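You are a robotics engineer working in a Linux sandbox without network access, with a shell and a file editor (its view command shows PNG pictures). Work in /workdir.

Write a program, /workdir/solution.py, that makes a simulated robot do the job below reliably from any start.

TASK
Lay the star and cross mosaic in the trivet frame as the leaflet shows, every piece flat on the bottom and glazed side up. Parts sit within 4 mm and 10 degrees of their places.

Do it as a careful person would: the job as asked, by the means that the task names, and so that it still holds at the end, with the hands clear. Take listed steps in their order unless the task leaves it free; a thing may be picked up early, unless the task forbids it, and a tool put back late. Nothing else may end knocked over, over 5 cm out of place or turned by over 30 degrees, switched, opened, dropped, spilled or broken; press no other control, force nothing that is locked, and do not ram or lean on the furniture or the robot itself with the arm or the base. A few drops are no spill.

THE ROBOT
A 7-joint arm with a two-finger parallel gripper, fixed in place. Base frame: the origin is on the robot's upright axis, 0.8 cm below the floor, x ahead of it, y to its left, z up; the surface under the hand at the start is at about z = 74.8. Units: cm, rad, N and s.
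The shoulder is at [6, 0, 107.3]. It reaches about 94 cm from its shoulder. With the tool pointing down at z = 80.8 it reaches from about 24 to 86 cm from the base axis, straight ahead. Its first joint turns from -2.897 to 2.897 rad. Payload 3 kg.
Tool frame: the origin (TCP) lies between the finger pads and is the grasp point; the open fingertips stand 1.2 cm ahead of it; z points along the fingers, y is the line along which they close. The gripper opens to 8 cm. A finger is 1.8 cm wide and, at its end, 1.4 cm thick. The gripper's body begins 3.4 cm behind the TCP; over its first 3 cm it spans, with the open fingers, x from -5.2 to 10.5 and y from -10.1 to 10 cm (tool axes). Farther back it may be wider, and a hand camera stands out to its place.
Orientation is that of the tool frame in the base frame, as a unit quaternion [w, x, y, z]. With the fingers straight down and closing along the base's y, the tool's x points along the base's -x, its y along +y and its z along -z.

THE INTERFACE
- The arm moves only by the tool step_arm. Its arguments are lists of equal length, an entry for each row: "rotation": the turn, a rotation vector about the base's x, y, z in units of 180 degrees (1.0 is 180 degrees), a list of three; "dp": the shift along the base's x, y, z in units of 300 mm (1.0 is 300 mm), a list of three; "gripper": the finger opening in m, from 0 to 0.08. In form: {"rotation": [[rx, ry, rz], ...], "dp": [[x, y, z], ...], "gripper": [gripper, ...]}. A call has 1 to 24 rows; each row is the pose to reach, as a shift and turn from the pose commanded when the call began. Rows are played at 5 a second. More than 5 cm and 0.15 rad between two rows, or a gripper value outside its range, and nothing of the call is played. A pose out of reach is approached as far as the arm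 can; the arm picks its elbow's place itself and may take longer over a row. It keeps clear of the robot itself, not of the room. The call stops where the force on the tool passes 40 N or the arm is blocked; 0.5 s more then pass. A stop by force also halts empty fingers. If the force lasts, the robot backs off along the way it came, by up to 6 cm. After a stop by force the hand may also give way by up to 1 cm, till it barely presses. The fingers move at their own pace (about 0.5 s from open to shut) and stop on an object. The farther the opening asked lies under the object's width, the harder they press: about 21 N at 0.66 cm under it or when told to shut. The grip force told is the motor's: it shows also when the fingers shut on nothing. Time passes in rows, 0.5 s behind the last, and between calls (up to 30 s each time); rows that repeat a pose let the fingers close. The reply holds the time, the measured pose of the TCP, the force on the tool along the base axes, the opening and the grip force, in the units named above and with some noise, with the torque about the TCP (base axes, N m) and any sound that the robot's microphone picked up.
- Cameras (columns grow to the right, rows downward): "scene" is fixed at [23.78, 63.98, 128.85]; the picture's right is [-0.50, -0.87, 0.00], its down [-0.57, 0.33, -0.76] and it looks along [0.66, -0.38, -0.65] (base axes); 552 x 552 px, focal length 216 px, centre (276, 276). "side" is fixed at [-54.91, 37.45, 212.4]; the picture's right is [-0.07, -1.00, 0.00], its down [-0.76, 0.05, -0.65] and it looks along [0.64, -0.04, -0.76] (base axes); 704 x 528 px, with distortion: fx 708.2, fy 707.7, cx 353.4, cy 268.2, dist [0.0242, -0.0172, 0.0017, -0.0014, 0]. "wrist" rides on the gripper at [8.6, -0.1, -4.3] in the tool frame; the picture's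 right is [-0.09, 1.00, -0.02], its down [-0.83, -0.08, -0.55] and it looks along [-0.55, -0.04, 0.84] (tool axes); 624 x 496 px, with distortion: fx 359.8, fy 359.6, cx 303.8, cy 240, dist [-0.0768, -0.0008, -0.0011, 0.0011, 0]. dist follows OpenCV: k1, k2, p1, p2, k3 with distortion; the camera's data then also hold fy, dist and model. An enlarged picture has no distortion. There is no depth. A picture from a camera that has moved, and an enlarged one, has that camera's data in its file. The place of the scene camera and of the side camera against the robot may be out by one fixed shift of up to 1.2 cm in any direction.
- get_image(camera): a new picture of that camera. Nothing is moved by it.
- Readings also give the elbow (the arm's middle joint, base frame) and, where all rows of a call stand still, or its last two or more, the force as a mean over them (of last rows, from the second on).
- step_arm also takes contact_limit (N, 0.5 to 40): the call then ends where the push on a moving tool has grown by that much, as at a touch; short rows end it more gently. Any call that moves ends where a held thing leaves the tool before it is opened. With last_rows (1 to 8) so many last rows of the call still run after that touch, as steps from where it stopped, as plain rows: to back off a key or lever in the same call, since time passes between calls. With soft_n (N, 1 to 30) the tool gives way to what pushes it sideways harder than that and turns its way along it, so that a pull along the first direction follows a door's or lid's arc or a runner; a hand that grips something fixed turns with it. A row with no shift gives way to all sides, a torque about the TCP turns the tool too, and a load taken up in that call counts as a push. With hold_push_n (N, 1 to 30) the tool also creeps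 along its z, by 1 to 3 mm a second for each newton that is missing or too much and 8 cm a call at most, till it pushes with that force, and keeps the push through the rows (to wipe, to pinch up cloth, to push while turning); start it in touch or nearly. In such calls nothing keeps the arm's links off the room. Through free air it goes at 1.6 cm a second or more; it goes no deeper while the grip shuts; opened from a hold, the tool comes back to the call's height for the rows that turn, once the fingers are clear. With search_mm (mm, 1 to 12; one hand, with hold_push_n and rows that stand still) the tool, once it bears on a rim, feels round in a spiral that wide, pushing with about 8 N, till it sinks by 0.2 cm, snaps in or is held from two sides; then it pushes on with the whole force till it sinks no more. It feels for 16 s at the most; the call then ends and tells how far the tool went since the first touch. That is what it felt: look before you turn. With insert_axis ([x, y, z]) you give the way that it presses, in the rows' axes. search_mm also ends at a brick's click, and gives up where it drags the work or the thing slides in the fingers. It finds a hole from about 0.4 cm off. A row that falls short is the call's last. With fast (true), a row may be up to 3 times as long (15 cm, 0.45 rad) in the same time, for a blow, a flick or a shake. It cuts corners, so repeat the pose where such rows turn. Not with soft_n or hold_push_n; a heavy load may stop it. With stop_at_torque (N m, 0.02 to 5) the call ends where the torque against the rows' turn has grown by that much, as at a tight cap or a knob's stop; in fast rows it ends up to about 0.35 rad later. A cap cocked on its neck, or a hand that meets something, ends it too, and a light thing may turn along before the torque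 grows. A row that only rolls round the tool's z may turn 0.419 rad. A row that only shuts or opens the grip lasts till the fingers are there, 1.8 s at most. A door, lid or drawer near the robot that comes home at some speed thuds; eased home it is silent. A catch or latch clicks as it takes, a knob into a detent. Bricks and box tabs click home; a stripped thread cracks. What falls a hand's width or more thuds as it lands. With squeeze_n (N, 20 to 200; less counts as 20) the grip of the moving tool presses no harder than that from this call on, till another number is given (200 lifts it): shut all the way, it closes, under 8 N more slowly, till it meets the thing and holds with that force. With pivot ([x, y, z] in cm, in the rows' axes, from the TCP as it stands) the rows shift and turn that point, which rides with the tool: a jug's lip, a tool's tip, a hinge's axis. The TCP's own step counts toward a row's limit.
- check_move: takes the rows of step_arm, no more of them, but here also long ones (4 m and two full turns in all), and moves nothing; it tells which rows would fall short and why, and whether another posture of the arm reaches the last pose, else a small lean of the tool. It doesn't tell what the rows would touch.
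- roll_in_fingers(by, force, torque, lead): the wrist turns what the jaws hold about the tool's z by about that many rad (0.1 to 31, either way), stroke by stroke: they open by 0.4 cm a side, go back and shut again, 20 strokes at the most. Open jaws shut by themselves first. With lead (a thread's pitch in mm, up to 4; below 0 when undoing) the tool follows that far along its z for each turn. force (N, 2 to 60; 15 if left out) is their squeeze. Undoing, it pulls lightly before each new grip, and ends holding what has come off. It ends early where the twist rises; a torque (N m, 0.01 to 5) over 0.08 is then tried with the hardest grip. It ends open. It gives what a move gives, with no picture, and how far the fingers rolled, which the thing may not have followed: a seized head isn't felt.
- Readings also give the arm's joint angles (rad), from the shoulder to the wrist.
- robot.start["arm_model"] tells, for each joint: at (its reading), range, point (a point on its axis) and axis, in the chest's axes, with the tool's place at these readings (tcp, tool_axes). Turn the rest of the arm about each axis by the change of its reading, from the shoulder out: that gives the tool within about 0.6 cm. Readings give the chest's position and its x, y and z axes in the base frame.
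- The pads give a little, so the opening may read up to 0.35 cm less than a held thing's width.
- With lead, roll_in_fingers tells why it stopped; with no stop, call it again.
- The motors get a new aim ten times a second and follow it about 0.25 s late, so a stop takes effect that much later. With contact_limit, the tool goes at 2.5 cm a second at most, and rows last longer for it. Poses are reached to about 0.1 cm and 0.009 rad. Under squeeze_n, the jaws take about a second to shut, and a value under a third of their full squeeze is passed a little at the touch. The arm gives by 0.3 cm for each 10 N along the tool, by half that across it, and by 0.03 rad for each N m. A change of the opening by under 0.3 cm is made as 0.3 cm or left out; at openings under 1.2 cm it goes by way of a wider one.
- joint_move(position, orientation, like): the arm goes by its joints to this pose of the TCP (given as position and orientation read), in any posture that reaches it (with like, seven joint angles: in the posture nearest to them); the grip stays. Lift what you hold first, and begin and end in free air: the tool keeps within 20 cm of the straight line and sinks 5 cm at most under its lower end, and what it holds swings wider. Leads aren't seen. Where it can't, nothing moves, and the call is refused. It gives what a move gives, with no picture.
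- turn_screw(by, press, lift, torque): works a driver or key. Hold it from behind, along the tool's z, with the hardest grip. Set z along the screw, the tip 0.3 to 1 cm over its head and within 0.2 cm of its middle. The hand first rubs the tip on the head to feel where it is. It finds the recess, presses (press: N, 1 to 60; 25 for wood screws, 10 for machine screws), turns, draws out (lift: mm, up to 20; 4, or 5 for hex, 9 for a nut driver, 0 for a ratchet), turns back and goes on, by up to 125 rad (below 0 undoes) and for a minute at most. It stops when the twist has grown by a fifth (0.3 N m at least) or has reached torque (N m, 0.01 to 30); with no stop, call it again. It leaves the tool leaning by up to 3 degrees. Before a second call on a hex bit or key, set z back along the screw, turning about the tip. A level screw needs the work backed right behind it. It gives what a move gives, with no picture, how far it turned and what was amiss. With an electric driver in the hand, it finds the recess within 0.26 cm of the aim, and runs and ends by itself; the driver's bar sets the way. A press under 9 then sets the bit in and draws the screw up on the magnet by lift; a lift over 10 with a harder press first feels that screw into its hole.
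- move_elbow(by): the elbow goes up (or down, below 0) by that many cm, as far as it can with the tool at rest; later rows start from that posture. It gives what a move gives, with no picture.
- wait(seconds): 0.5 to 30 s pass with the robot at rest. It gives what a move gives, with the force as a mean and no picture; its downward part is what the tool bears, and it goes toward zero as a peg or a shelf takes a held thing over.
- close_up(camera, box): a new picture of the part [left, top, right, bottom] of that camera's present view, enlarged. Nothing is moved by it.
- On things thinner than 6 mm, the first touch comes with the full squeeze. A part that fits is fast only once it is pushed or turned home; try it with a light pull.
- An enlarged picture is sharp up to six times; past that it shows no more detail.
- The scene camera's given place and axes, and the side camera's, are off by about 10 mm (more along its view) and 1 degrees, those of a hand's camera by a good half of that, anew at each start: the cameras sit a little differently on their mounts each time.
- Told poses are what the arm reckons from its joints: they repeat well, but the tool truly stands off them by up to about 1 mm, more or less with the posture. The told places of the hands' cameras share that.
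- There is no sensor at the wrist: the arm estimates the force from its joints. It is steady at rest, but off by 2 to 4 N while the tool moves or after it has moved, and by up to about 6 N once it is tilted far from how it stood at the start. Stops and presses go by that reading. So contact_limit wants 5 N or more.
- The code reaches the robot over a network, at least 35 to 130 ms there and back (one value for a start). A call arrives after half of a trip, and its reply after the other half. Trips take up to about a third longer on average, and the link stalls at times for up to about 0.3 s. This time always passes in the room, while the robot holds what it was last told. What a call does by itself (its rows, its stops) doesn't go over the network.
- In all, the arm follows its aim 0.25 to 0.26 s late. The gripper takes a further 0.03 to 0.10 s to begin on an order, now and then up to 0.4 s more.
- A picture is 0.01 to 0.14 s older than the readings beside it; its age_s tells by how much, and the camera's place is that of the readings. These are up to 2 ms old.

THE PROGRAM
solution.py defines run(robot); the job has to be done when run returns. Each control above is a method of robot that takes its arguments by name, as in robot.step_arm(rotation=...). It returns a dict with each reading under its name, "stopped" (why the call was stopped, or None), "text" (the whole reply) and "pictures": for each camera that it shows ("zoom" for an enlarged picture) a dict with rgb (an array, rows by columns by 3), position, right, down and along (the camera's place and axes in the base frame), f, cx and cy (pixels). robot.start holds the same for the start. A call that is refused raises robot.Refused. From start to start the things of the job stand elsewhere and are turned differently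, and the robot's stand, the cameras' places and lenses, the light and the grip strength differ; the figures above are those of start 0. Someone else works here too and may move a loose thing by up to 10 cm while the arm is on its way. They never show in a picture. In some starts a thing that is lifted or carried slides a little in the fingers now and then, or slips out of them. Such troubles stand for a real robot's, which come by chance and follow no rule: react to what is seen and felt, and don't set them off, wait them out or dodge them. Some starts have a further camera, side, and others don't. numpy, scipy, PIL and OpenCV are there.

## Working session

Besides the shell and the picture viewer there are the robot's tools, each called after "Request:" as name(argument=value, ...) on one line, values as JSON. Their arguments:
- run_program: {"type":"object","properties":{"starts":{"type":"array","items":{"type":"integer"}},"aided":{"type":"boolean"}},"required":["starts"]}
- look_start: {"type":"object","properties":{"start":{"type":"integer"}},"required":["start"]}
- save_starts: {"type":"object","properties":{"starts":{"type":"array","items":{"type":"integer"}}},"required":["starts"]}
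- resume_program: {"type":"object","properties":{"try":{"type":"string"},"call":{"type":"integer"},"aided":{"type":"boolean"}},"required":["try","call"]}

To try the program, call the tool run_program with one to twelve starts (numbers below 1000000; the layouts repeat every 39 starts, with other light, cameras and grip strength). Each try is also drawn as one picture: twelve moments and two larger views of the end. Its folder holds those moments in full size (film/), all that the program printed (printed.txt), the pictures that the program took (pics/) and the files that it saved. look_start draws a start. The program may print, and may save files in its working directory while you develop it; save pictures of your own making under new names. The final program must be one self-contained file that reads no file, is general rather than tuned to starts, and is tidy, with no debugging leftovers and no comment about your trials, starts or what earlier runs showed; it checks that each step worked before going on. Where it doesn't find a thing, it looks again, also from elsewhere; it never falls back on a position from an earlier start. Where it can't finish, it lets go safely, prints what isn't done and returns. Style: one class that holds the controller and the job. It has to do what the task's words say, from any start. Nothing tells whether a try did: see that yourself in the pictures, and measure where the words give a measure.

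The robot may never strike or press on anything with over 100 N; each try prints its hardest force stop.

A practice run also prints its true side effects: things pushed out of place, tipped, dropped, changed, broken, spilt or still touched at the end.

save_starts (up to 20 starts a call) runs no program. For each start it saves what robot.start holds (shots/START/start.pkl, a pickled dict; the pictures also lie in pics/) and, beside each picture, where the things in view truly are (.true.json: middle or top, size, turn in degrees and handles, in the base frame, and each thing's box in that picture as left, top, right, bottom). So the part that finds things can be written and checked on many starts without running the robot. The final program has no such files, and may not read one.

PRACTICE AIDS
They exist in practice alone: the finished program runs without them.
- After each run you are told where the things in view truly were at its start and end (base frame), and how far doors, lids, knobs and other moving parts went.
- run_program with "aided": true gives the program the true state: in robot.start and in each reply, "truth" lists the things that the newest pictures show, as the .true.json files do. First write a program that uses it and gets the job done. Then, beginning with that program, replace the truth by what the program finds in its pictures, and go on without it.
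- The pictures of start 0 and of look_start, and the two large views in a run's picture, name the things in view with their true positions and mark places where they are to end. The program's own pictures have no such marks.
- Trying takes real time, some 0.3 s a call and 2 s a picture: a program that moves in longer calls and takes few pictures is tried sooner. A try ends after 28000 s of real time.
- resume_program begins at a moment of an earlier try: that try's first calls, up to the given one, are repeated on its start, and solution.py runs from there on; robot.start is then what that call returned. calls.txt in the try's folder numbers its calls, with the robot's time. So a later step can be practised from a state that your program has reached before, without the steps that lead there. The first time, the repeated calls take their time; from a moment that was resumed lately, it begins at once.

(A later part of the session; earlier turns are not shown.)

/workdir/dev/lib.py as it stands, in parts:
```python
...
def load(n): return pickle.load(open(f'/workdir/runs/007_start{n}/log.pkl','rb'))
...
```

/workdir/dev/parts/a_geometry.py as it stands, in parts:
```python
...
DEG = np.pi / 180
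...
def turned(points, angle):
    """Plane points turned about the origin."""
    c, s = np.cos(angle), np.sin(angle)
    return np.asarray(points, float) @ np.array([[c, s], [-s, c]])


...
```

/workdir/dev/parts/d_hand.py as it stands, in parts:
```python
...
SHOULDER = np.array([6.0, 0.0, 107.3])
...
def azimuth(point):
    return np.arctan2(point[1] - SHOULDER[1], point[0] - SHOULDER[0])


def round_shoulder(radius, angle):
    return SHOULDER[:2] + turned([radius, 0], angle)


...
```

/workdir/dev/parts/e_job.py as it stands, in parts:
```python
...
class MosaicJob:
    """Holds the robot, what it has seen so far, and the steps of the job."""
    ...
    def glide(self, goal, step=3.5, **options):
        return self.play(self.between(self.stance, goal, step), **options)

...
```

```bash
cd /workdir; grep -v '   move' runs/008_start0/log.txt | cut -c1-220 | head -70; tail -5 runs/008_start0/log.txt | cut -c1-250
```

```text
   2.3    snap view0
   2.3 find_frame -> None P(59.41 30.11 74.30 y-28.6 t0.0) 1.01
   4.9    snap view1
   4.9 read_leaflet -> view1 [75.66 46.92 -0.71 44.77] [blue star, blue star, yellow star, yellow star]
  10.4    snap view2
  10.4    fit frame [ 1.27 -0.08 -1.58  0.05  0.04 -0.19] [1.] [1.]
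  14.7    snap view3
  14.7    fit frame [ 3.11 -0.74 -2.8   0.03  0.12 -0.23] [1.] [1.]
  19.1    snap view4
  19.1    fit frame [ 2.27 -0.68  1.58 -0.06  0.04 -0.19] [0.85] [1.]
  23.4    snap view5
  23.4    fit frame [-3.32 -1.02 -4.05 -0.08 -0.04 -0.16] [1.] [1.]
  27.7    snap view6
  27.7    fit frame [-1.25 -1.05  0.51 -0.02 -0.07  0.31] [0.8] [1.]
  27.7    fit frame [-0.45 -0.24  1.02 -0.02  0.02 -0.01  0.24 -0.07  0.22  0.03 S(1.00 1.00 0.85 y57.3 l45.5) S(0.99 0.99 1.00 y57.3 l37.2)
  27.7 fit_mount -> False 5 P(0.00 0.00 0.00 y0.0 t0.0) P(59.41 30.11 74.30 y-28.6 t0.0) 1.0100
  36.9    snap view7
  36.9 find_frame -> None P(59.35 30.02 74.30 y-28.6 t0.0) 1.01
  42.6    snap view8
  42.6    fit frame [ 2.8  -1.63 -1.63  0.05  0.04 -0.19] [1.] [1.]
  46.8    snap view9
  46.8    fit frame [ 0.45 -0.85 -2.32  0.03  0.13 -0.23] [1.] [1.]
  51.3    snap view10
  51.3    fit frame [ 0.23 -1.2   1.37 -0.07  0.04 -0.2 ] [0.85] [1.]
  55.6    snap view11
  55.6    fit frame [-3.66  0.38 -3.88 -0.07 -0.05 -0.19] [1.] [1.]
  59.9 !! STOP S(56.92 27.64 87.22 y209.4 l-25.0) at S(56.89 27.76 88.54 y208.9 l-24.4) None [0.10, -0.90, 0.40] [out of reach, approached as far as the arm can]
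  59.9    snap view12
  59.9    fit frame [ 0.22 -1.9  -5.14 -0.02 -0.09 -0.23] [0.82] [1.]
  59.9    fit frame [-0.01 -0.41 -0.49 -0.02 -0.01  0.06 -0.07 -0.11 -0.14 -0.07 S(1.00 1.00 0.85 y57.3 l47.2) S(1.00 1.00 1.00 y48.4 l57.3)
  59.9 fit_mount -> True 5 P(-0.34 -0.67 0.21 y0.8 t0.7) P(59.19 29.18 74.80 y-29.9 t0.0) 0.9772
  69.8 !! STOP S(59.19 29.18 75.83 y208.9 l0.0) at S(59.18 29.23 76.87 y209.0 l-0.2) stopped in row 18: the force on the tool changed by as much as was asked; the commanded pose now lies on the row's line, as far along a
  70.9 touch_floor -> 75.63
  70.9    fit frame [-0.08 -0.23 -0.54 -0.01 -0.    0.06 -0.04 -0.04 -0.03 -0.06 S(1.00 1.00 0.85 y57.3 l47.2) S(1.00 1.00 1.00 y52.8 l56.6)
  70.9 fit_mount -> True 5 P(-0.35 -0.63 0.19 y0.8 t0.6) P(59.19 29.18 74.84 y-29.9 t0.0) 0.9761
  77.7    snap view13
  80.5    snap view14
  82.7    snap view15
  84.7    snap view16
  87.5    snap view17
  87.5 notice view13 [12.13 61.7 ] 38 -> [<blue star P(27.66 42.37 74.84 y16.2 t0.0)>, <yellow star P(43.07 48.18 74.84 y18.2 t0.0)>, <edge P(47.87 63.76 74.84 y100.1 t0.0)>]
  87.5 notice view14 [36.71 53.86] 38 -> [<blue star P(27.85 42.43 74.84 y16.2 t0.0)>, <yellow star P(43.26 48.22 74.84 y17.8 t0.0)>, <yellow star P(40.65 31.45 74.84 y42.7 t0.0)>, <blue star P(56.47 45.65 74.84 y41.6 t0
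  87.5 notice view15 [55.99 36.67] 38 -> [<yellow star P(43.34 48.26 74.84 y18.0 t0.0)>, <yellow star P(40.81 31.52 74.84 y42.2 t0.0)>, <blue star P(56.57 45.77 74.84 y41.1 t0.0)>, <cross P(73.37 18.16 74.84 y24.2 t0.0)>
  87.5 notice view16 [66.59 13.15] 38 -> [<cross P(73.72 17.88 74.84 y23.8 t0.0)>, <edge P(65.89 11.80 74.84 y-110.6 t0.0)>, <edge P(72.57 5.84 74.84 y-27.5 t0.0)>, <corner P(76.20 -5.90 74.84 y-164.8 t0.0)>, <corner P(7
  87.5 notice view17 [ 66.71 -12.59] 38 -> [<cross P(73.70 18.20 74.84 y24.2 t0.0)>, <edge P(65.90 12.05 74.84 y-110.3 t0.0)>, <edge P(72.61 6.14 74.84 y-27.6 t0.0)>, <corner P(66.71 3.81 74.84 y-160.1 t0.0)>, <corner P(
  87.5 survey -> None [blue star, blue star, corner, corner, corner, corner, cross, edge, edge, edge, edge, edge, yellow star] 14 1096
  87.5 search corner None -> True
  87.5 plan corner -> [<corner P(33.57 33.71 74.84 y-23.2 t0.0)>, <P(1.94 -0.46 1.86 y180.0 t0.0) 0.72 0.00>, <corner P(6.40 -6.40 0.80 y90.0 t0.0)>, P(6.40 -6.40 0.80 y90.0 t0.0)]
  97.8 !! STOP S(35.53 33.37 83.71 y-23.2 l0.0) at S(35.48 33.29 102.21 y-23.2 l0.1) None [-1.60, 1.70, 1.60] [out of reach, approached as far as the arm can]
  97.8 take <corner P(33.57 33.71 74.84 y-23.2 t0.0)> <P(1.94 -0.46 1.86 y180.0 t0.0) 0.72 0.00> -> False
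  97.8 lay_one corner -> None
  97.8 search corner None -> True
  97.8 plan corner -> [<corner P(33.57 33.71 74.84 y-23.2 t0.0)>, <P(1.94 -0.46 1.86 y180.0 t0.0) 0.72 0.00>, <corner P(6.40 -6.40 0.80 y90.0 t0.0)>, P(6.40 -6.40 0.80 y90.0 t0.0)]
  99.4 !! STOP S(35.53 33.37 83.71 y-23.2 l0.0) at S(35.55 33.39 101.89 y-23.2 l0.1) None [-1.80, 1.60, 1.40] [out of reach, approached as far as the arm can]
  99.4 take <corner P(33.57 33.71 74.84 y-23.2 t0.0)> <P(1.94 -0.46 1.86 y180.0 t0.0) 0.72 0.00> -> False
  99.4 lay_one corner -> None
  99.4 search corner None -> True
  99.4 plan corner -> [<corner P(33.57 33.71 74.84 y-23.2 t0.0)>, <P(1.94 -0.46 1.86 y180.0 t0.0) 0.72 0.00>, <corner P(6.40 -6.40 0.80 y90.0 t0.0)>, P(6.40 -6.40 0.80 y90.0 t0.0)]
 101.0 !! STOP S(35.53 33.37 83.71 y-23.2 l0.0) at S(35.55 33.38 101.60 y-23.2 l0.1) None [-1.80, 1.70, 1.20] [out of reach, approached as far as the arm can]
 101.0 take <corner P(33.57 33.71 74.84 y-23.2 t0.0)> <P(1.94 -0.46 1.86 y180.0 t0.0) 0.72 0.00> -> False
 101.0 lay_one corner -> None
 101.0 search corner None -> True
 101.0 plan corner -> [<corner P(33.57 33.71 74.84 y-23.2 t0.0)>, <P(1.94 -0.46 1.86 y180.0 t0.0) 0.72 0.00>, <corner P(6.40 -6.40 0.80 y90.0 t0.0)>, P(6.40 -6.40 0.80 y90.0 t0.0)]
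 102.6 !! STOP S(35.53 33.37 83.71 y-23.2 l0.0) at S(35.54 33.39 101.30 y-23.1 l0.1) None [-1.60, 0.80, 1.40] [out of reach, approached as far as the arm can]
 102.6 take <corner P(33.57 33.71 74.84 y-23.2 t0.0)> <P(1.94 -0.46 1.86 y180.0 t0.0) 0.72 0.00> -> False
 102.6 lay_one corner -> None
 102.6 search corner None -> True
 102.6 plan corner -> [<corner P(33.57 33.71 74.84 y-23.2 t0.0)>, <P(1.94 -0.46 1.86 y180.0 t0.0) 0.72 0.00>, <corner P(6.40 -6.40 0.80 y90.0 t0.0)>, P(6.40 -6.40 0.80 y90.0 t0.0)]
 104.2 !! STOP S(35.53 33.37 83.71 y-23.2 l0.0) at S(35.57 33.37 101.15 y-23.5 l-0.5) None [-1.20, 1.50, 1.40] [out of reach, approached as far as the arm can]
 104.2 take <corner P(33.57 33.71 74.84 y-23.2 t0.0)> <P(1.94 -0.46 1.86 y180.0 t0.0) 0.72 0.00> -> False
 163.9 inspect <yellow star P(-3.20 3.20 0.80 y0.0 t0.0)> view18 -> False RES None
 163.9    fit star [ 0.31 -3.05  0.    0.    0.    0.01] [1.] [0.23]
 163.9 inspect <yellow star P(3.20 -3.20 0.80 y0.0 t0.0)> view18 -> False RES None
 163.9    fit cross [ 1.68 -0.13  0.    0.    0.    0.27] [1.] [0.08]
 163.9 inspect <cross P(0.00 0.00 0.80 y0.0 t0.0)> view18 -> False RES None
```

```bash
cd /workdir; grep -E 'move|STOP' runs/008_start0/log.txt | cut -c1-330 | sed -n '3,46p'; grep -n -i 'reach' runs/008_start0/calls.txt | head -3 | cut -c1-900; sed -n 45,50p runs/008_start0/calls.txt | cut -c1-300
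```

```text
   4.9    move S(51.30 25.54 109.30 y29.4 l28.0) err [-0.68  0.15  0.3 ] [ 0.02 -0.06] gap 0.00 F [-0.30, -1.90, 0.00]
   8.7    move S(58.56 33.04 109.30 y-55.6 l0.0) err [-0.11  0.78  0.7 ] [-0.1  -0.05] gap 0.00 F [-1.60, -1.60, 0.70]
  10.4    move S(58.56 33.04 89.22 y-55.6 l0.0) err [-0.11  0.38  0.35] [ 0.05 -0.1 ] gap 0.00 F [0.00, -0.20, 1.40]
  11.9    move S(58.56 33.04 97.11 y-55.6 l0.0) err [-0.41  0.18  0.13] [ 0.05 -0.15] gap 0.00 F [0.00, -0.40, 0.10]
  14.7    move S(61.04 31.66 97.11 y9.4 l-25.0) err [-0.35 -0.27 -0.27] [0.17 0.1 ] gap 0.00 F [0.10, 1.10, 1.40]
  17.8    move S(58.87 30.72 97.11 y69.4 l0.0) err [-0.39  0.21  0.63] [ 0.39 -0.13] gap 0.00 F [-0.80, -0.70, 0.50]
  19.1    move S(58.87 30.72 84.20 y69.4 l0.0) err [ 0.01  0.21 -0.47] [ 0.23 -0.22] gap 0.00 F [-1.50, -0.20, 0.60]
  20.6    move S(58.87 30.72 91.72 y69.4 l0.0) err [-0.39  0.11  0.45] [ 0.23 -0.07] gap 0.00 F [-1.80, 0.00, -0.40]
  23.4    move S(62.17 26.34 91.72 y139.4 l0.0) err [0.04 0.17 0.45] [ 0.09 -0.25] gap 0.00 F [-0.20, 1.40, 0.20]
  26.7    move S(56.98 27.73 91.72 y209.4 l-25.0) err [-0.55 -0.23 -0.15] [-0.01 -0.27] gap 0.00 F [1.00, -0.80, 0.90]
  27.7    move S(56.98 27.73 87.22 y209.4 l-25.0) err [ 0.15  0.47 -0.66] [-0.11 -0.16] gap 0.00 F [-0.50, 0.00, 0.40]
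  30.3    move S(56.98 27.73 109.30 y209.4 l-25.0) err [-0.15 -0.03  0.2 ] [-0.11 -0.06] gap 0.00 F [1.40, 0.20, 0.10]
  36.9    move S(58.71 28.67 109.30 y28.5 l-17.0) err [ 0.03 -0.1   0.  ] [-0.06 -0.25] gap 0.00 F [-0.60, -0.80, 1.30]
  40.7    move S(58.50 32.95 109.30 y-55.6 l0.0) err [-0.23 -0.12 -0.3 ] [ 0.1  -0.05] gap 0.00 F [0.20, -0.60, 0.70]
  42.6    move S(58.50 32.95 89.22 y-55.6 l0.0) err [-0.43 -0.62 -0.25] [ 0.1  -0.05] gap 0.00 F [-0.30, -0.90, 0.30]
  44.1    move S(58.50 32.95 97.11 y-55.6 l0.0) err [-0.53  0.58  0.73] [ 0.1  -0.01] gap 0.00 F [-1.00, 0.20, -1.10]
  46.8    move S(60.99 31.57 97.11 y9.4 l-25.0) err [-0.05 -0.76  0.13] [ 0.24 -0.13] gap 0.00 F [-0.80, -0.30, 0.70]
  49.9    move S(58.81 30.63 97.11 y69.4 l0.0) err [ 0.01  0.61 -0.47] [ 0.02 -0.13] gap 0.00 F [-0.20, -0.50, -0.90]
  51.3    move S(58.81 30.63 84.20 y69.4 l0.0) err [ 0.41  0.11 -0.07] [-0.14 -0.29] gap 0.00 F [-1.10, -0.20, 1.40]
  52.8    move S(58.81 30.63 91.72 y69.4 l0.0) err [-0.49  0.11 -0.15] [-0.05 -0.13] gap 0.00 F [0.50, 0.00, -0.20]
  55.6    move S(62.10 26.25 91.72 y139.4 l0.0) err [ 0.07 -0.41  0.15] [-0.07  0.  ] gap 0.00 F [-1.20, -0.50, 0.40]
  58.9    move S(56.92 27.64 91.72 y209.4 l-25.0) err [-0.22  0.45 -0.05] [ 0.06 -0.19] gap 0.00 F [-1.40, 0.20, -0.90]
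  59.9 !! STOP S(56.92 27.64 87.22 y209.4 l-25.0) at S(56.89 27.76 88.54 y208.9 l-24.4) None [0.10, -0.90, 0.40] [out of reach, approached as far as the arm can]
  61.9    move S(59.19 29.18 88.54 y208.9 l0.0) err [-0.06 -0.66  0.1 ] [-0.09 -0.11] gap 0.00 F [-0.80, -0.30, 2.60]
  62.9    move S(59.19 29.18 80.83 y208.9 l0.0) err [ 0.44  0.04 -0.17] [-0.09 -0.22] gap 0.00 F [-0.20, 0.20, 1.20]
  65.7    move S(59.19 29.18 77.53 y208.9 l0.0) err [-0.26  0.24  0.03] [ 0.05 -0.22] gap 0.00 F [-0.20, -2.70, 2.40]
  69.8 !! STOP S(59.19 29.18 75.83 y208.9 l0.0) at S(59.18 29.23 76.87 y209.0 l-0.2) stopped in row 18: the force on the tool changed by as much as was asked; the commanded pose now lies on the row's line, as far along as the tool got [-1.30, -2.40, 3.70] []
  70.9    move S(59.19 29.18 84.83 y208.9 l0.0) err [-0.46 -0.36 -0.57] [0.05 0.3 ] gap 0.00 F [1.20, 0.50, 0.30]
  73.3    move S(59.19 29.18 109.84 y208.9 l0.0) err [-0.26 -0.26 -0.14] [0.05 0.3 ] gap 0.00 F [-0.50, 0.10, 1.40]
  77.7    move S(11.67 61.74 109.84 y84.8 l-17.0) err [ 0.09 -0.6  -0.04] [ 0.05 -0.07] gap 0.00 F [-0.30, -0.30, 0.30]
  80.5    move S(36.29 54.10 109.84 y60.8 l-17.0) err [-0.53  0.14 -0.04] [0.09 0.1 ] gap 0.00 F [-0.60, -0.20, 0.60]
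  82.7    move S(55.68 37.10 109.84 y36.8 l-17.0) err [-0.17 -0.38  0.16] [-0.11  0.05] gap 0.00 F [-0.80, 1.60, 1.10]
  84.7    move S(66.47 13.68 109.84 y12.8 l-17.0) err [-1.11  0.35 -1.04] [0.11 0.24] gap 0.00 F [-0.10, 0.00, 1.50]
  87.5    move S(66.81 -12.09 109.84 y-11.2 l-17.0) err [ 0.31 -0.16 -0.34] [0.13 0.02] gap 0.00 F [-0.10, 0.00, 0.30]
  95.9    move S(35.53 33.37 109.84 y-23.2 l0.0) err [ 0.83 -1.5  -0.54] [0.03 0.11] gap 2.10 F [0.50, -0.10, 1.20]
  97.8 !! STOP S(35.53 33.37 83.71 y-23.2 l0.0) at S(35.48 33.29 102.21 y-23.2 l0.1) None [-1.60, 1.70, 1.60] [out of reach, approached as far as the arm can]
  98.7    move S(35.53 33.37 102.21 y-23.2 l0.0) err [ 0.13  0.3  -0.1 ] [0.03 0.14] gap 2.10 F [-1.90, 1.30, 1.30]
  99.4 !! STOP S(35.53 33.37 83.71 y-23.2 l0.0) at S(35.55 33.39 101.89 y-23.2 l0.1) None [-1.80, 1.60, 1.40] [out of reach, approached as far as the arm can]
 100.3    move S(35.53 33.37 101.89 y-23.2 l0.0) err [0.23 0.2  0.1 ] [0.03 0.11] gap 2.10 F [-1.90, 1.60, 1.50]
 101.0 !! STOP S(35.53 33.37 83.71 y-23.2 l0.0) at S(35.55 33.38 101.60 y-23.2 l0.1) None [-1.80, 1.70, 1.20] [out of reach, approached as far as the arm can]
 101.8    move S(35.53 33.37 101.60 y-23.2 l0.0) err [0.23 0.1  0.1 ] [0.03 0.11] gap 2.10 F [-1.70, 1.70, 1.20]
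 102.6 !! STOP S(35.53 33.37 83.71 y-23.2 l0.0) at S(35.54 33.39 101.30 y-23.1 l0.1) None [-1.60, 0.80, 1.40] [out of reach, approached as far as the arm can]
 103.5    move S(35.53 33.37 101.30 y-23.2 l0.0) err [ 0.23 -0.    0.1 ] [-0.44 -0.47] gap 2.10 F [-1.30, 1.20, 1.20]
 104.2 !! STOP S(35.53 33.37 83.71 y-23.2 l0.0) at S(35.57 33.37 101.15 y-23.5 l-0.5) None [-1.20, 1.50, 1.40] [out of reach, approached as far as the arm can]
45 73.3 s step_arm
46 77.7 s step_arm
47 77.8 s get_image
48 80.5 s step_arm
49 80.5 s get_image
50 82.7 s step_arm
```

```bash
cd /workdir; sed -n 55,60p runs/008_start0/calls.txt; cat > solution.py <<'E'
def run(robot):
    print(robot.start['text'])
    print(robot.check_move(rotation=[[0,0,0]]*2,dp=[[0,0,-.3],[0,0,-.8]],gripper=[.02]*2)['text'])
    print(robot.step_arm(rotation=[[0,0,0]]*7,dp=[[0,0,-.12*(k+1)] for k in range(7)],gripper=[.02]*7)['text'])
    print(robot.move_elbow(by=10)['text'])
E
python -c "
import pickle;m=pickle.load(open('shots/0/start.pkl','rb'))['arm_model'];print(m)"
```

```text
55 87.5 s get_image
56 95.9 s step_arm
57 97.8 s step_arm
58 98.7 s step_arm
59 99.4 s step_arm
60 100.3 s step_arm
{'at': [0.13648, -0.25779, 0.03002, 2.48308, 0.00977, 0.91665, 0.1597], 'range': [[-2.86234, 2.86234], [-1.72788, 1.72788], [-2.86234, 2.86234], [0.10472, 3.03687], [-2.86234, 2.86234], [-0.57596, 3.12414], [-3.64774, 2.07694]], 'point': [[6.0, 0.0, 0.0], [6.0, 0.0, 0.0], [-1.98, -1.1, 30.56], [5.88, 0.23, 32.66], [40.91, 5.95, 15.83], [40.91, 5.95, 15.83], [49.59, 7.35, 5.12]], 'axis': [[0.0, 0.0, 1.0], [-0.136, 0.9907, 0.0], [-0.2526, -0.0347, 0.967], [-0.1647, 0.9863, -0.0077], [0.7833, 0.1261, -0.6088], [-0.1589, 0.9873, 0.0], [-0.0003, 0.0, -1.0]], 'slides': [False, False, False, False, False, False, False], 'tcp': [49.59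, 7.35, -4.88], 'tool_axes': [[-1.0, 0.0001, 0.0003], [0.0001, 1.0, 0.0], [-0.0003, 0.0, -1.0]]}
```

Request:
resume_program(try="runs/008_start0", call=56)

```text
start 0: the program ran to its end; ended at 99 s after 3 calls; force stops 0; side effects: none; picture: runs/009_start0/film.png
truly, at the start (base frame, cm): trivet frame middle [57.5, 26.3, 75.6], turned -29.0 degrees; corner piece middle [35.5, 34.4, 75.4], turned -23.0 degrees; edge piece middle [46.5, 63.6, 75.4], turned 100.0 degrees; star piece middle [27.9, 42.4, 75.4], turned 152.0 degrees; corner piece middle [71.1, 42.0, 75.4], turned 16.0 degrees; edge piece middle [67.1, 11.6, 75.4], turned -110.0 degrees; star piece middle [40.8, 31.4, 75.4], turned -47.0 degrees; corner piece middle [65.6, 1.9, 75.4], turned -161.0 degrees; edge piece middle [73.1, 7.6, 75.4], turned -27.0 degrees; star piece middle [56.5, 45.8, 75.4], turned -3.0 degrees; corner piece middle [75.2, -7.2, 75.4], turned -164.0 degrees; edge piece middle [46.8, 18.9, 75.4], turned -106.0 degrees; star piece middle [43.3, 48.3, 75.4], turned 153.0 degrees; cross piece middle [73.5, 18.3, 75.4], turned -155.0 degrees
truly, at the end (base frame, cm): trivet frame middle [57.5, 26.3, 75.6], turned -29.0 degrees; corner piece middle [35.5, 34.4, 75.4], turned -23.0 degrees; edge piece middle [46.5, 63.6, 75.4], turned 100.0 degrees; star piece middle [27.9, 42.4, 75.4], turned 152.0 degrees; corner piece middle [71.1, 42.0, 75.4], turned 16.0 degrees; edge piece middle [67.1, 11.6, 75.4], turned -110.0 degrees; star piece middle [40.8, 31.4, 75.4], turned -47.0 degrees; corner piece middle [65.6, 1.9, 75.4], turned -161.0 degrees; edge piece middle [73.1, 7.6, 75.4], turned -27.0 degrees; star piece middle [56.5, 45.8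, 75.4], turned -3.0 degrees; corner piece middle [75.2, -7.2, 75.4], turned -164.0 degrees; edge piece middle [46.8, 18.9, 75.4], turned -106.0 degrees; star piece middle [43.3, 48.3, 75.4], turned 153.0 degrees; cross piece middle [73.5, 18.3, 75.4], turned -155.0 degrees; number five tile middle [7.1, 52.3, 79.8], turned -49.0 degrees
time_s: 95.9
position: [35.61, 33.21, 109.77]
orientation: [0.001, 0.201, 0.98, 0.0]
force: [0.5, -0.1, 1.2]
wrist_torque: [0.04, 0.11, -0.03]
finger_gap: 2.1
grip_force: 0.0
joint angles: [-0.888, -1.511, 1.033, 2.231, 1.171, 1.944, 0.332]
elbow: [-8.2, 28.79, 113.4]
joints allow a turn about the tool's z of: [1.745, 0.0]
chest position: [0.01, -0.0, 107.29]
chest axes: [[1.0, 0.0, 0.0], [0.0, 1.0, 0.0001], [0.0, -0.0001, 1.0]]
would fall short: row 1, 2 (row 1: the arm would meet the robot's body; short by 1.3 cm and 0.0 rad; another posture of the arm reaches the last pose)
time_s: 97.9
position: [35.51, 33.33, 102.17]
orientation: [0.001, 0.201, 0.98, 0.0]
force: [-1.2, 1.6, 1.7]
wrist_torque: [-0.07, -0.24, -0.07]
finger_gap: 2.1
grip_force: 0.1
joint angles: [-0.881, -1.721, 1.14, 2.344, 1.37, 1.981, 0.312]
elbow: [-8.4, 29.3, 106.0]
out of reach, approached as far as the arm can: row 3 (row 3: the arm would meet the robot's body; short by 3.2 cm and 0.0 rad)
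joints allow a turn about the tool's z of: [1.745, 0.0]
chest position: [0.01, 0.01, 107.29]
chest axes: [[1.0, 0.0, 0.0], [0.0, 1.0, 0.0], [0.0, 0.0, 1.0]]
time_s: 98.7
position: [35.52, 33.32, 102.17]
orientation: [0.001, 0.201, 0.98, 0.0]
force: [-1.3, 1.7, 1.7]
wrist_torque: [-0.09, -0.25, -0.07]
finger_gap: 2.1
grip_force: 0.1
joint angles: [-0.881, -1.721, 1.14, 2.344, 1.37, 1.981, 0.312]
elbow: [-8.4, 29.3, 106.0]
out of reach, approached as far as the arm can: row 1
chest position: [0.01, 0.01, 107.29]
chest axes: [[1.0, 0.0, 0.0], [0.0, 1.0, 0.0], [0.0, 0.0, 1.0]]
```

```bash
cd /workdir; cat dev/parts/[a-y]_*.py > solution.py; cat >> solution.py <<'E'
def run(robot):
    j=MosaicJob(robot); j.opening=0
    def show(tag):
        r=j.reading; e=np.array(r['elbow'])-SHOULDER; print(tag,np.round(r['joint angles'],2).tolist(),'side %.1f z %.1f'%(turned(e[:2],-azimuth(r['position']))[1],e[2]),'OOR'*any('out of reach' in k for k in r))
    def go(r,az,z,rel,lean): j.glide(np.r_[round_shoulder(r,az*DEG),z,(az+rel)*DEG,lean*DEG]); show(str((r,az,z,rel,lean)))
    def up(by):
        t=j.reading['time_s']; p=np.array(j.reading['position']); j.reading=robot.move_elbow(by=by); show('  up %.1fs %s'%(j.reading['time_s']-t,(j.reading['position']-p).round(2)))
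    seq=[(60,30,109,0,-17),(52,30,109,0,28),(60,30,109,-85,0),(60,30,90,-85,0),(60,30,97,-20,-25),(60,30,90,40,0),(60,30,92,110,0),(60,30,90,180,-25),(60,30,109,180,0),(62,85,109,0,-17),(62,-11,109,0,-17)]
    for s in seq: go(*s)
    up(20); up(20)
    for s in [(44,48,109,-70,0),(44,48,88,-70,0)]: go(*s)
    up(20)
    for s in [(60,30,84,190,0),(70,0,84,-100,0),(60,30,84,190,0),(45,10,84,-100,0),(60,30,84,190,0),(84,2,84,180,-28),(60,30,84,0,-28)]: go(*s)
    up(20)
E
```

```text
(no output)
```

Request:
run_program(starts=[0], aided=true)

```text
start 0: the program ran to its end; ended at 105 s after 35 calls; force stops 0; side effects: none; picture: runs/010_start0/film.png
truly, at the start (base frame, cm): trivet frame middle [57.5, 26.3, 75.6], turned -29.0 degrees; corner piece middle [35.5, 34.4, 75.4], turned -23.0 degrees; edge piece middle [46.5, 63.6, 75.4], turned 100.0 degrees; star piece middle [27.9, 42.4, 75.4], turned 152.0 degrees; corner piece middle [71.1, 42.0, 75.4], turned 16.0 degrees; edge piece middle [67.1, 11.6, 75.4], turned -110.0 degrees; star piece middle [40.8, 31.4, 75.4], turned -47.0 degrees; corner piece middle [65.6, 1.9, 75.4], turned -161.0 degrees; edge piece middle [73.1, 7.6, 75.4], turned -27.0 degrees; star piece middle [56.5, 45.8, 75.4], turned -3.0 degrees; corner piece middle [75.2, -7.2, 75.4], turned -164.0 degrees; edge piece middle [46.8, 18.9, 75.4], turned -106.0 degrees; star piece middle [43.3, 48.3, 75.4], turned 153.0 degrees; cross piece middle [73.5, 18.3, 75.4], turned -155.0 degrees
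truly, at the end (base frame, cm): trivet frame middle [56.8, 20.6, 75.6], turned -40.0 degrees; corner piece middle [35.5, 34.4, 75.4], turned -23.0 degrees; edge piece middle [46.5, 63.6, 75.4], turned 100.0 degrees; star piece middle [27.9, 42.4, 75.4], turned 152.0 degrees; corner piece middle [71.1, 42.0, 75.4], turned 16.0 degrees; edge piece middle [67.1, 11.6, 75.4], turned -110.0 degrees; star piece middle [40.8, 31.4, 75.4], turned -47.0 degrees; corner piece middle [65.6, 1.9, 75.4], turned -161.0 degrees; edge piece middle [73.1, 7.6, 75.4], turned -27.0 degrees; star piece middle [56.5, 45.8, 75.4], turned -3.0 degrees; edge piece middle [46.8, 18.9, 75.4], turned -106.0 degrees; star piece middle [43.3, 48.3, 75.4], turned 153.0 degrees; cross piece middle [73.5, 18.3, 75.4], turned -155.0 degrees; leaflet middle [81.1, 52.5, 88.4], turned -41.0 degrees
(60, 30, 109, 0, -17) [0.35, 0.36, 0.22, 1.5, -0.06, 1.59, 0.04] side -1.5 z 26.8 
(52, 30, 109, 0, 28) [0.34, -0.29, 0.19, 2.51, 0.12, 0.44, -0.09] side 1.8 z 32.6 
(60, 30, 109, -85, 0) [0.13, 0.16, 0.41, 1.83, -0.07, 1.17, 1.53] side -1.6 z 30.0 
(60, 30, 90, -85, 0) [0.19, 0.4, 0.35, 2.02, -0.2, 0.75, 1.61] side -3.8 z 26.0 
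(60, 30, 97, -20, -25) [0.01, 0.59, 0.59, 1.57, -0.15, 1.48, 0.45] side -7.4 z 22.5 
(60, 30, 90, 40, 0) [-0.18, 0.5, 0.74, 2.01, -0.47, 0.8, -0.39] side -9.1 z 24.8 
(60, 30, 92, 110, 0) [-0.38, 0.58, 0.98, 1.99, -0.62, 0.9, -1.52] side -12.5 z 23.9 
(60, 30, 90, 180, -25) [-0.51, 0.58, 0.96, 2.2, -1.27, 0.37, -2.24] side -15.0 z 23.8 
(60, 30, 109, 180, 0) [-0.67, 0.54, 1.42, 1.81, -0.56, 1.29, -2.78] side -13.0 z 26.5 
(62, 85, 109, 0, -17) [-0.95, -0.62, 2.15, 1.38, 0.43, 1.7, -0.27] side 9.1 z 23.0 
(62, -11, 109, 0, -17) [-1.0, 0.76, 1.22, 1.37, -0.6, 1.76, 0.37] side -11.9 z 21.0 
  up 2.2s [-0.03  0.06  0.06] [-0.31, 0.42, 0.15, 1.4, -0.05, 1.62, 0.03] side -1.2 z 25.5 OOR
  up 0.8s [-0.01 -0.04 -0.04] [-0.31, 0.42, 0.15, 1.4, -0.05, 1.62, 0.03] side -1.2 z 25.5 OOR
(44, 48, 109, -70, 0) [0.11, -0.44, 0.67, 2.37, 0.29, 1.14, 0.98] side 8.8 z 31.4 
(44, 48, 88, -70, 0) [0.0, 0.06, 0.82, 2.6, -0.1, 0.5, 1.29] side -1.6 z 31.2 
  up 0.9s [ 0.02 -0.01 -0.01] [0.0, 0.06, 0.82, 2.6, -0.09, 0.5, 1.29] side -1.6 z 31.2 OOR
(60, 30, 84, 190, 0) [-0.45, 0.89, 1.05, 1.96, -0.99, 0.93, -2.72] side -18.4 z 16.7 
(70, 0, 84, -100, 0) [-0.06, 0.75, 0.07, 1.57, -0.06, 0.82, 1.78] side -1.0 z 17.5 
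(60, 30, 84, 190, 0) [-0.44, 0.89, 1.05, 1.96, -1.0, 0.93, -2.71] side -18.3 z 16.7 
(45, 10, 84, -100, 0) [-0.17, 0.19, 0.32, 2.57, -0.15, 0.39, 1.85] side -2.1 z 29.6 
(60, 30, 84, 190, 0) [-0.45, 0.9, 1.06, 1.95, -1.01, 0.95, -2.7] side -18.6 z 16.4 
(84, 2, 84, 180, -28) [-0.44, 1.24, 0.77, 1.13, -1.1, 0.63, -2.65] side -9.6 z 4.7 
(60, 30, 84, 0, -28) [0.04, 0.86, 0.62, 1.52, -0.43, 1.42, 0.26] side -8.9 z 15.6 
  up 1.2s [ 0.02 -0.03 -0.02] [0.23, 0.78, 0.36, 1.53, -0.24, 1.37, 0.15] side -5.1 z 17.1 OOR
```

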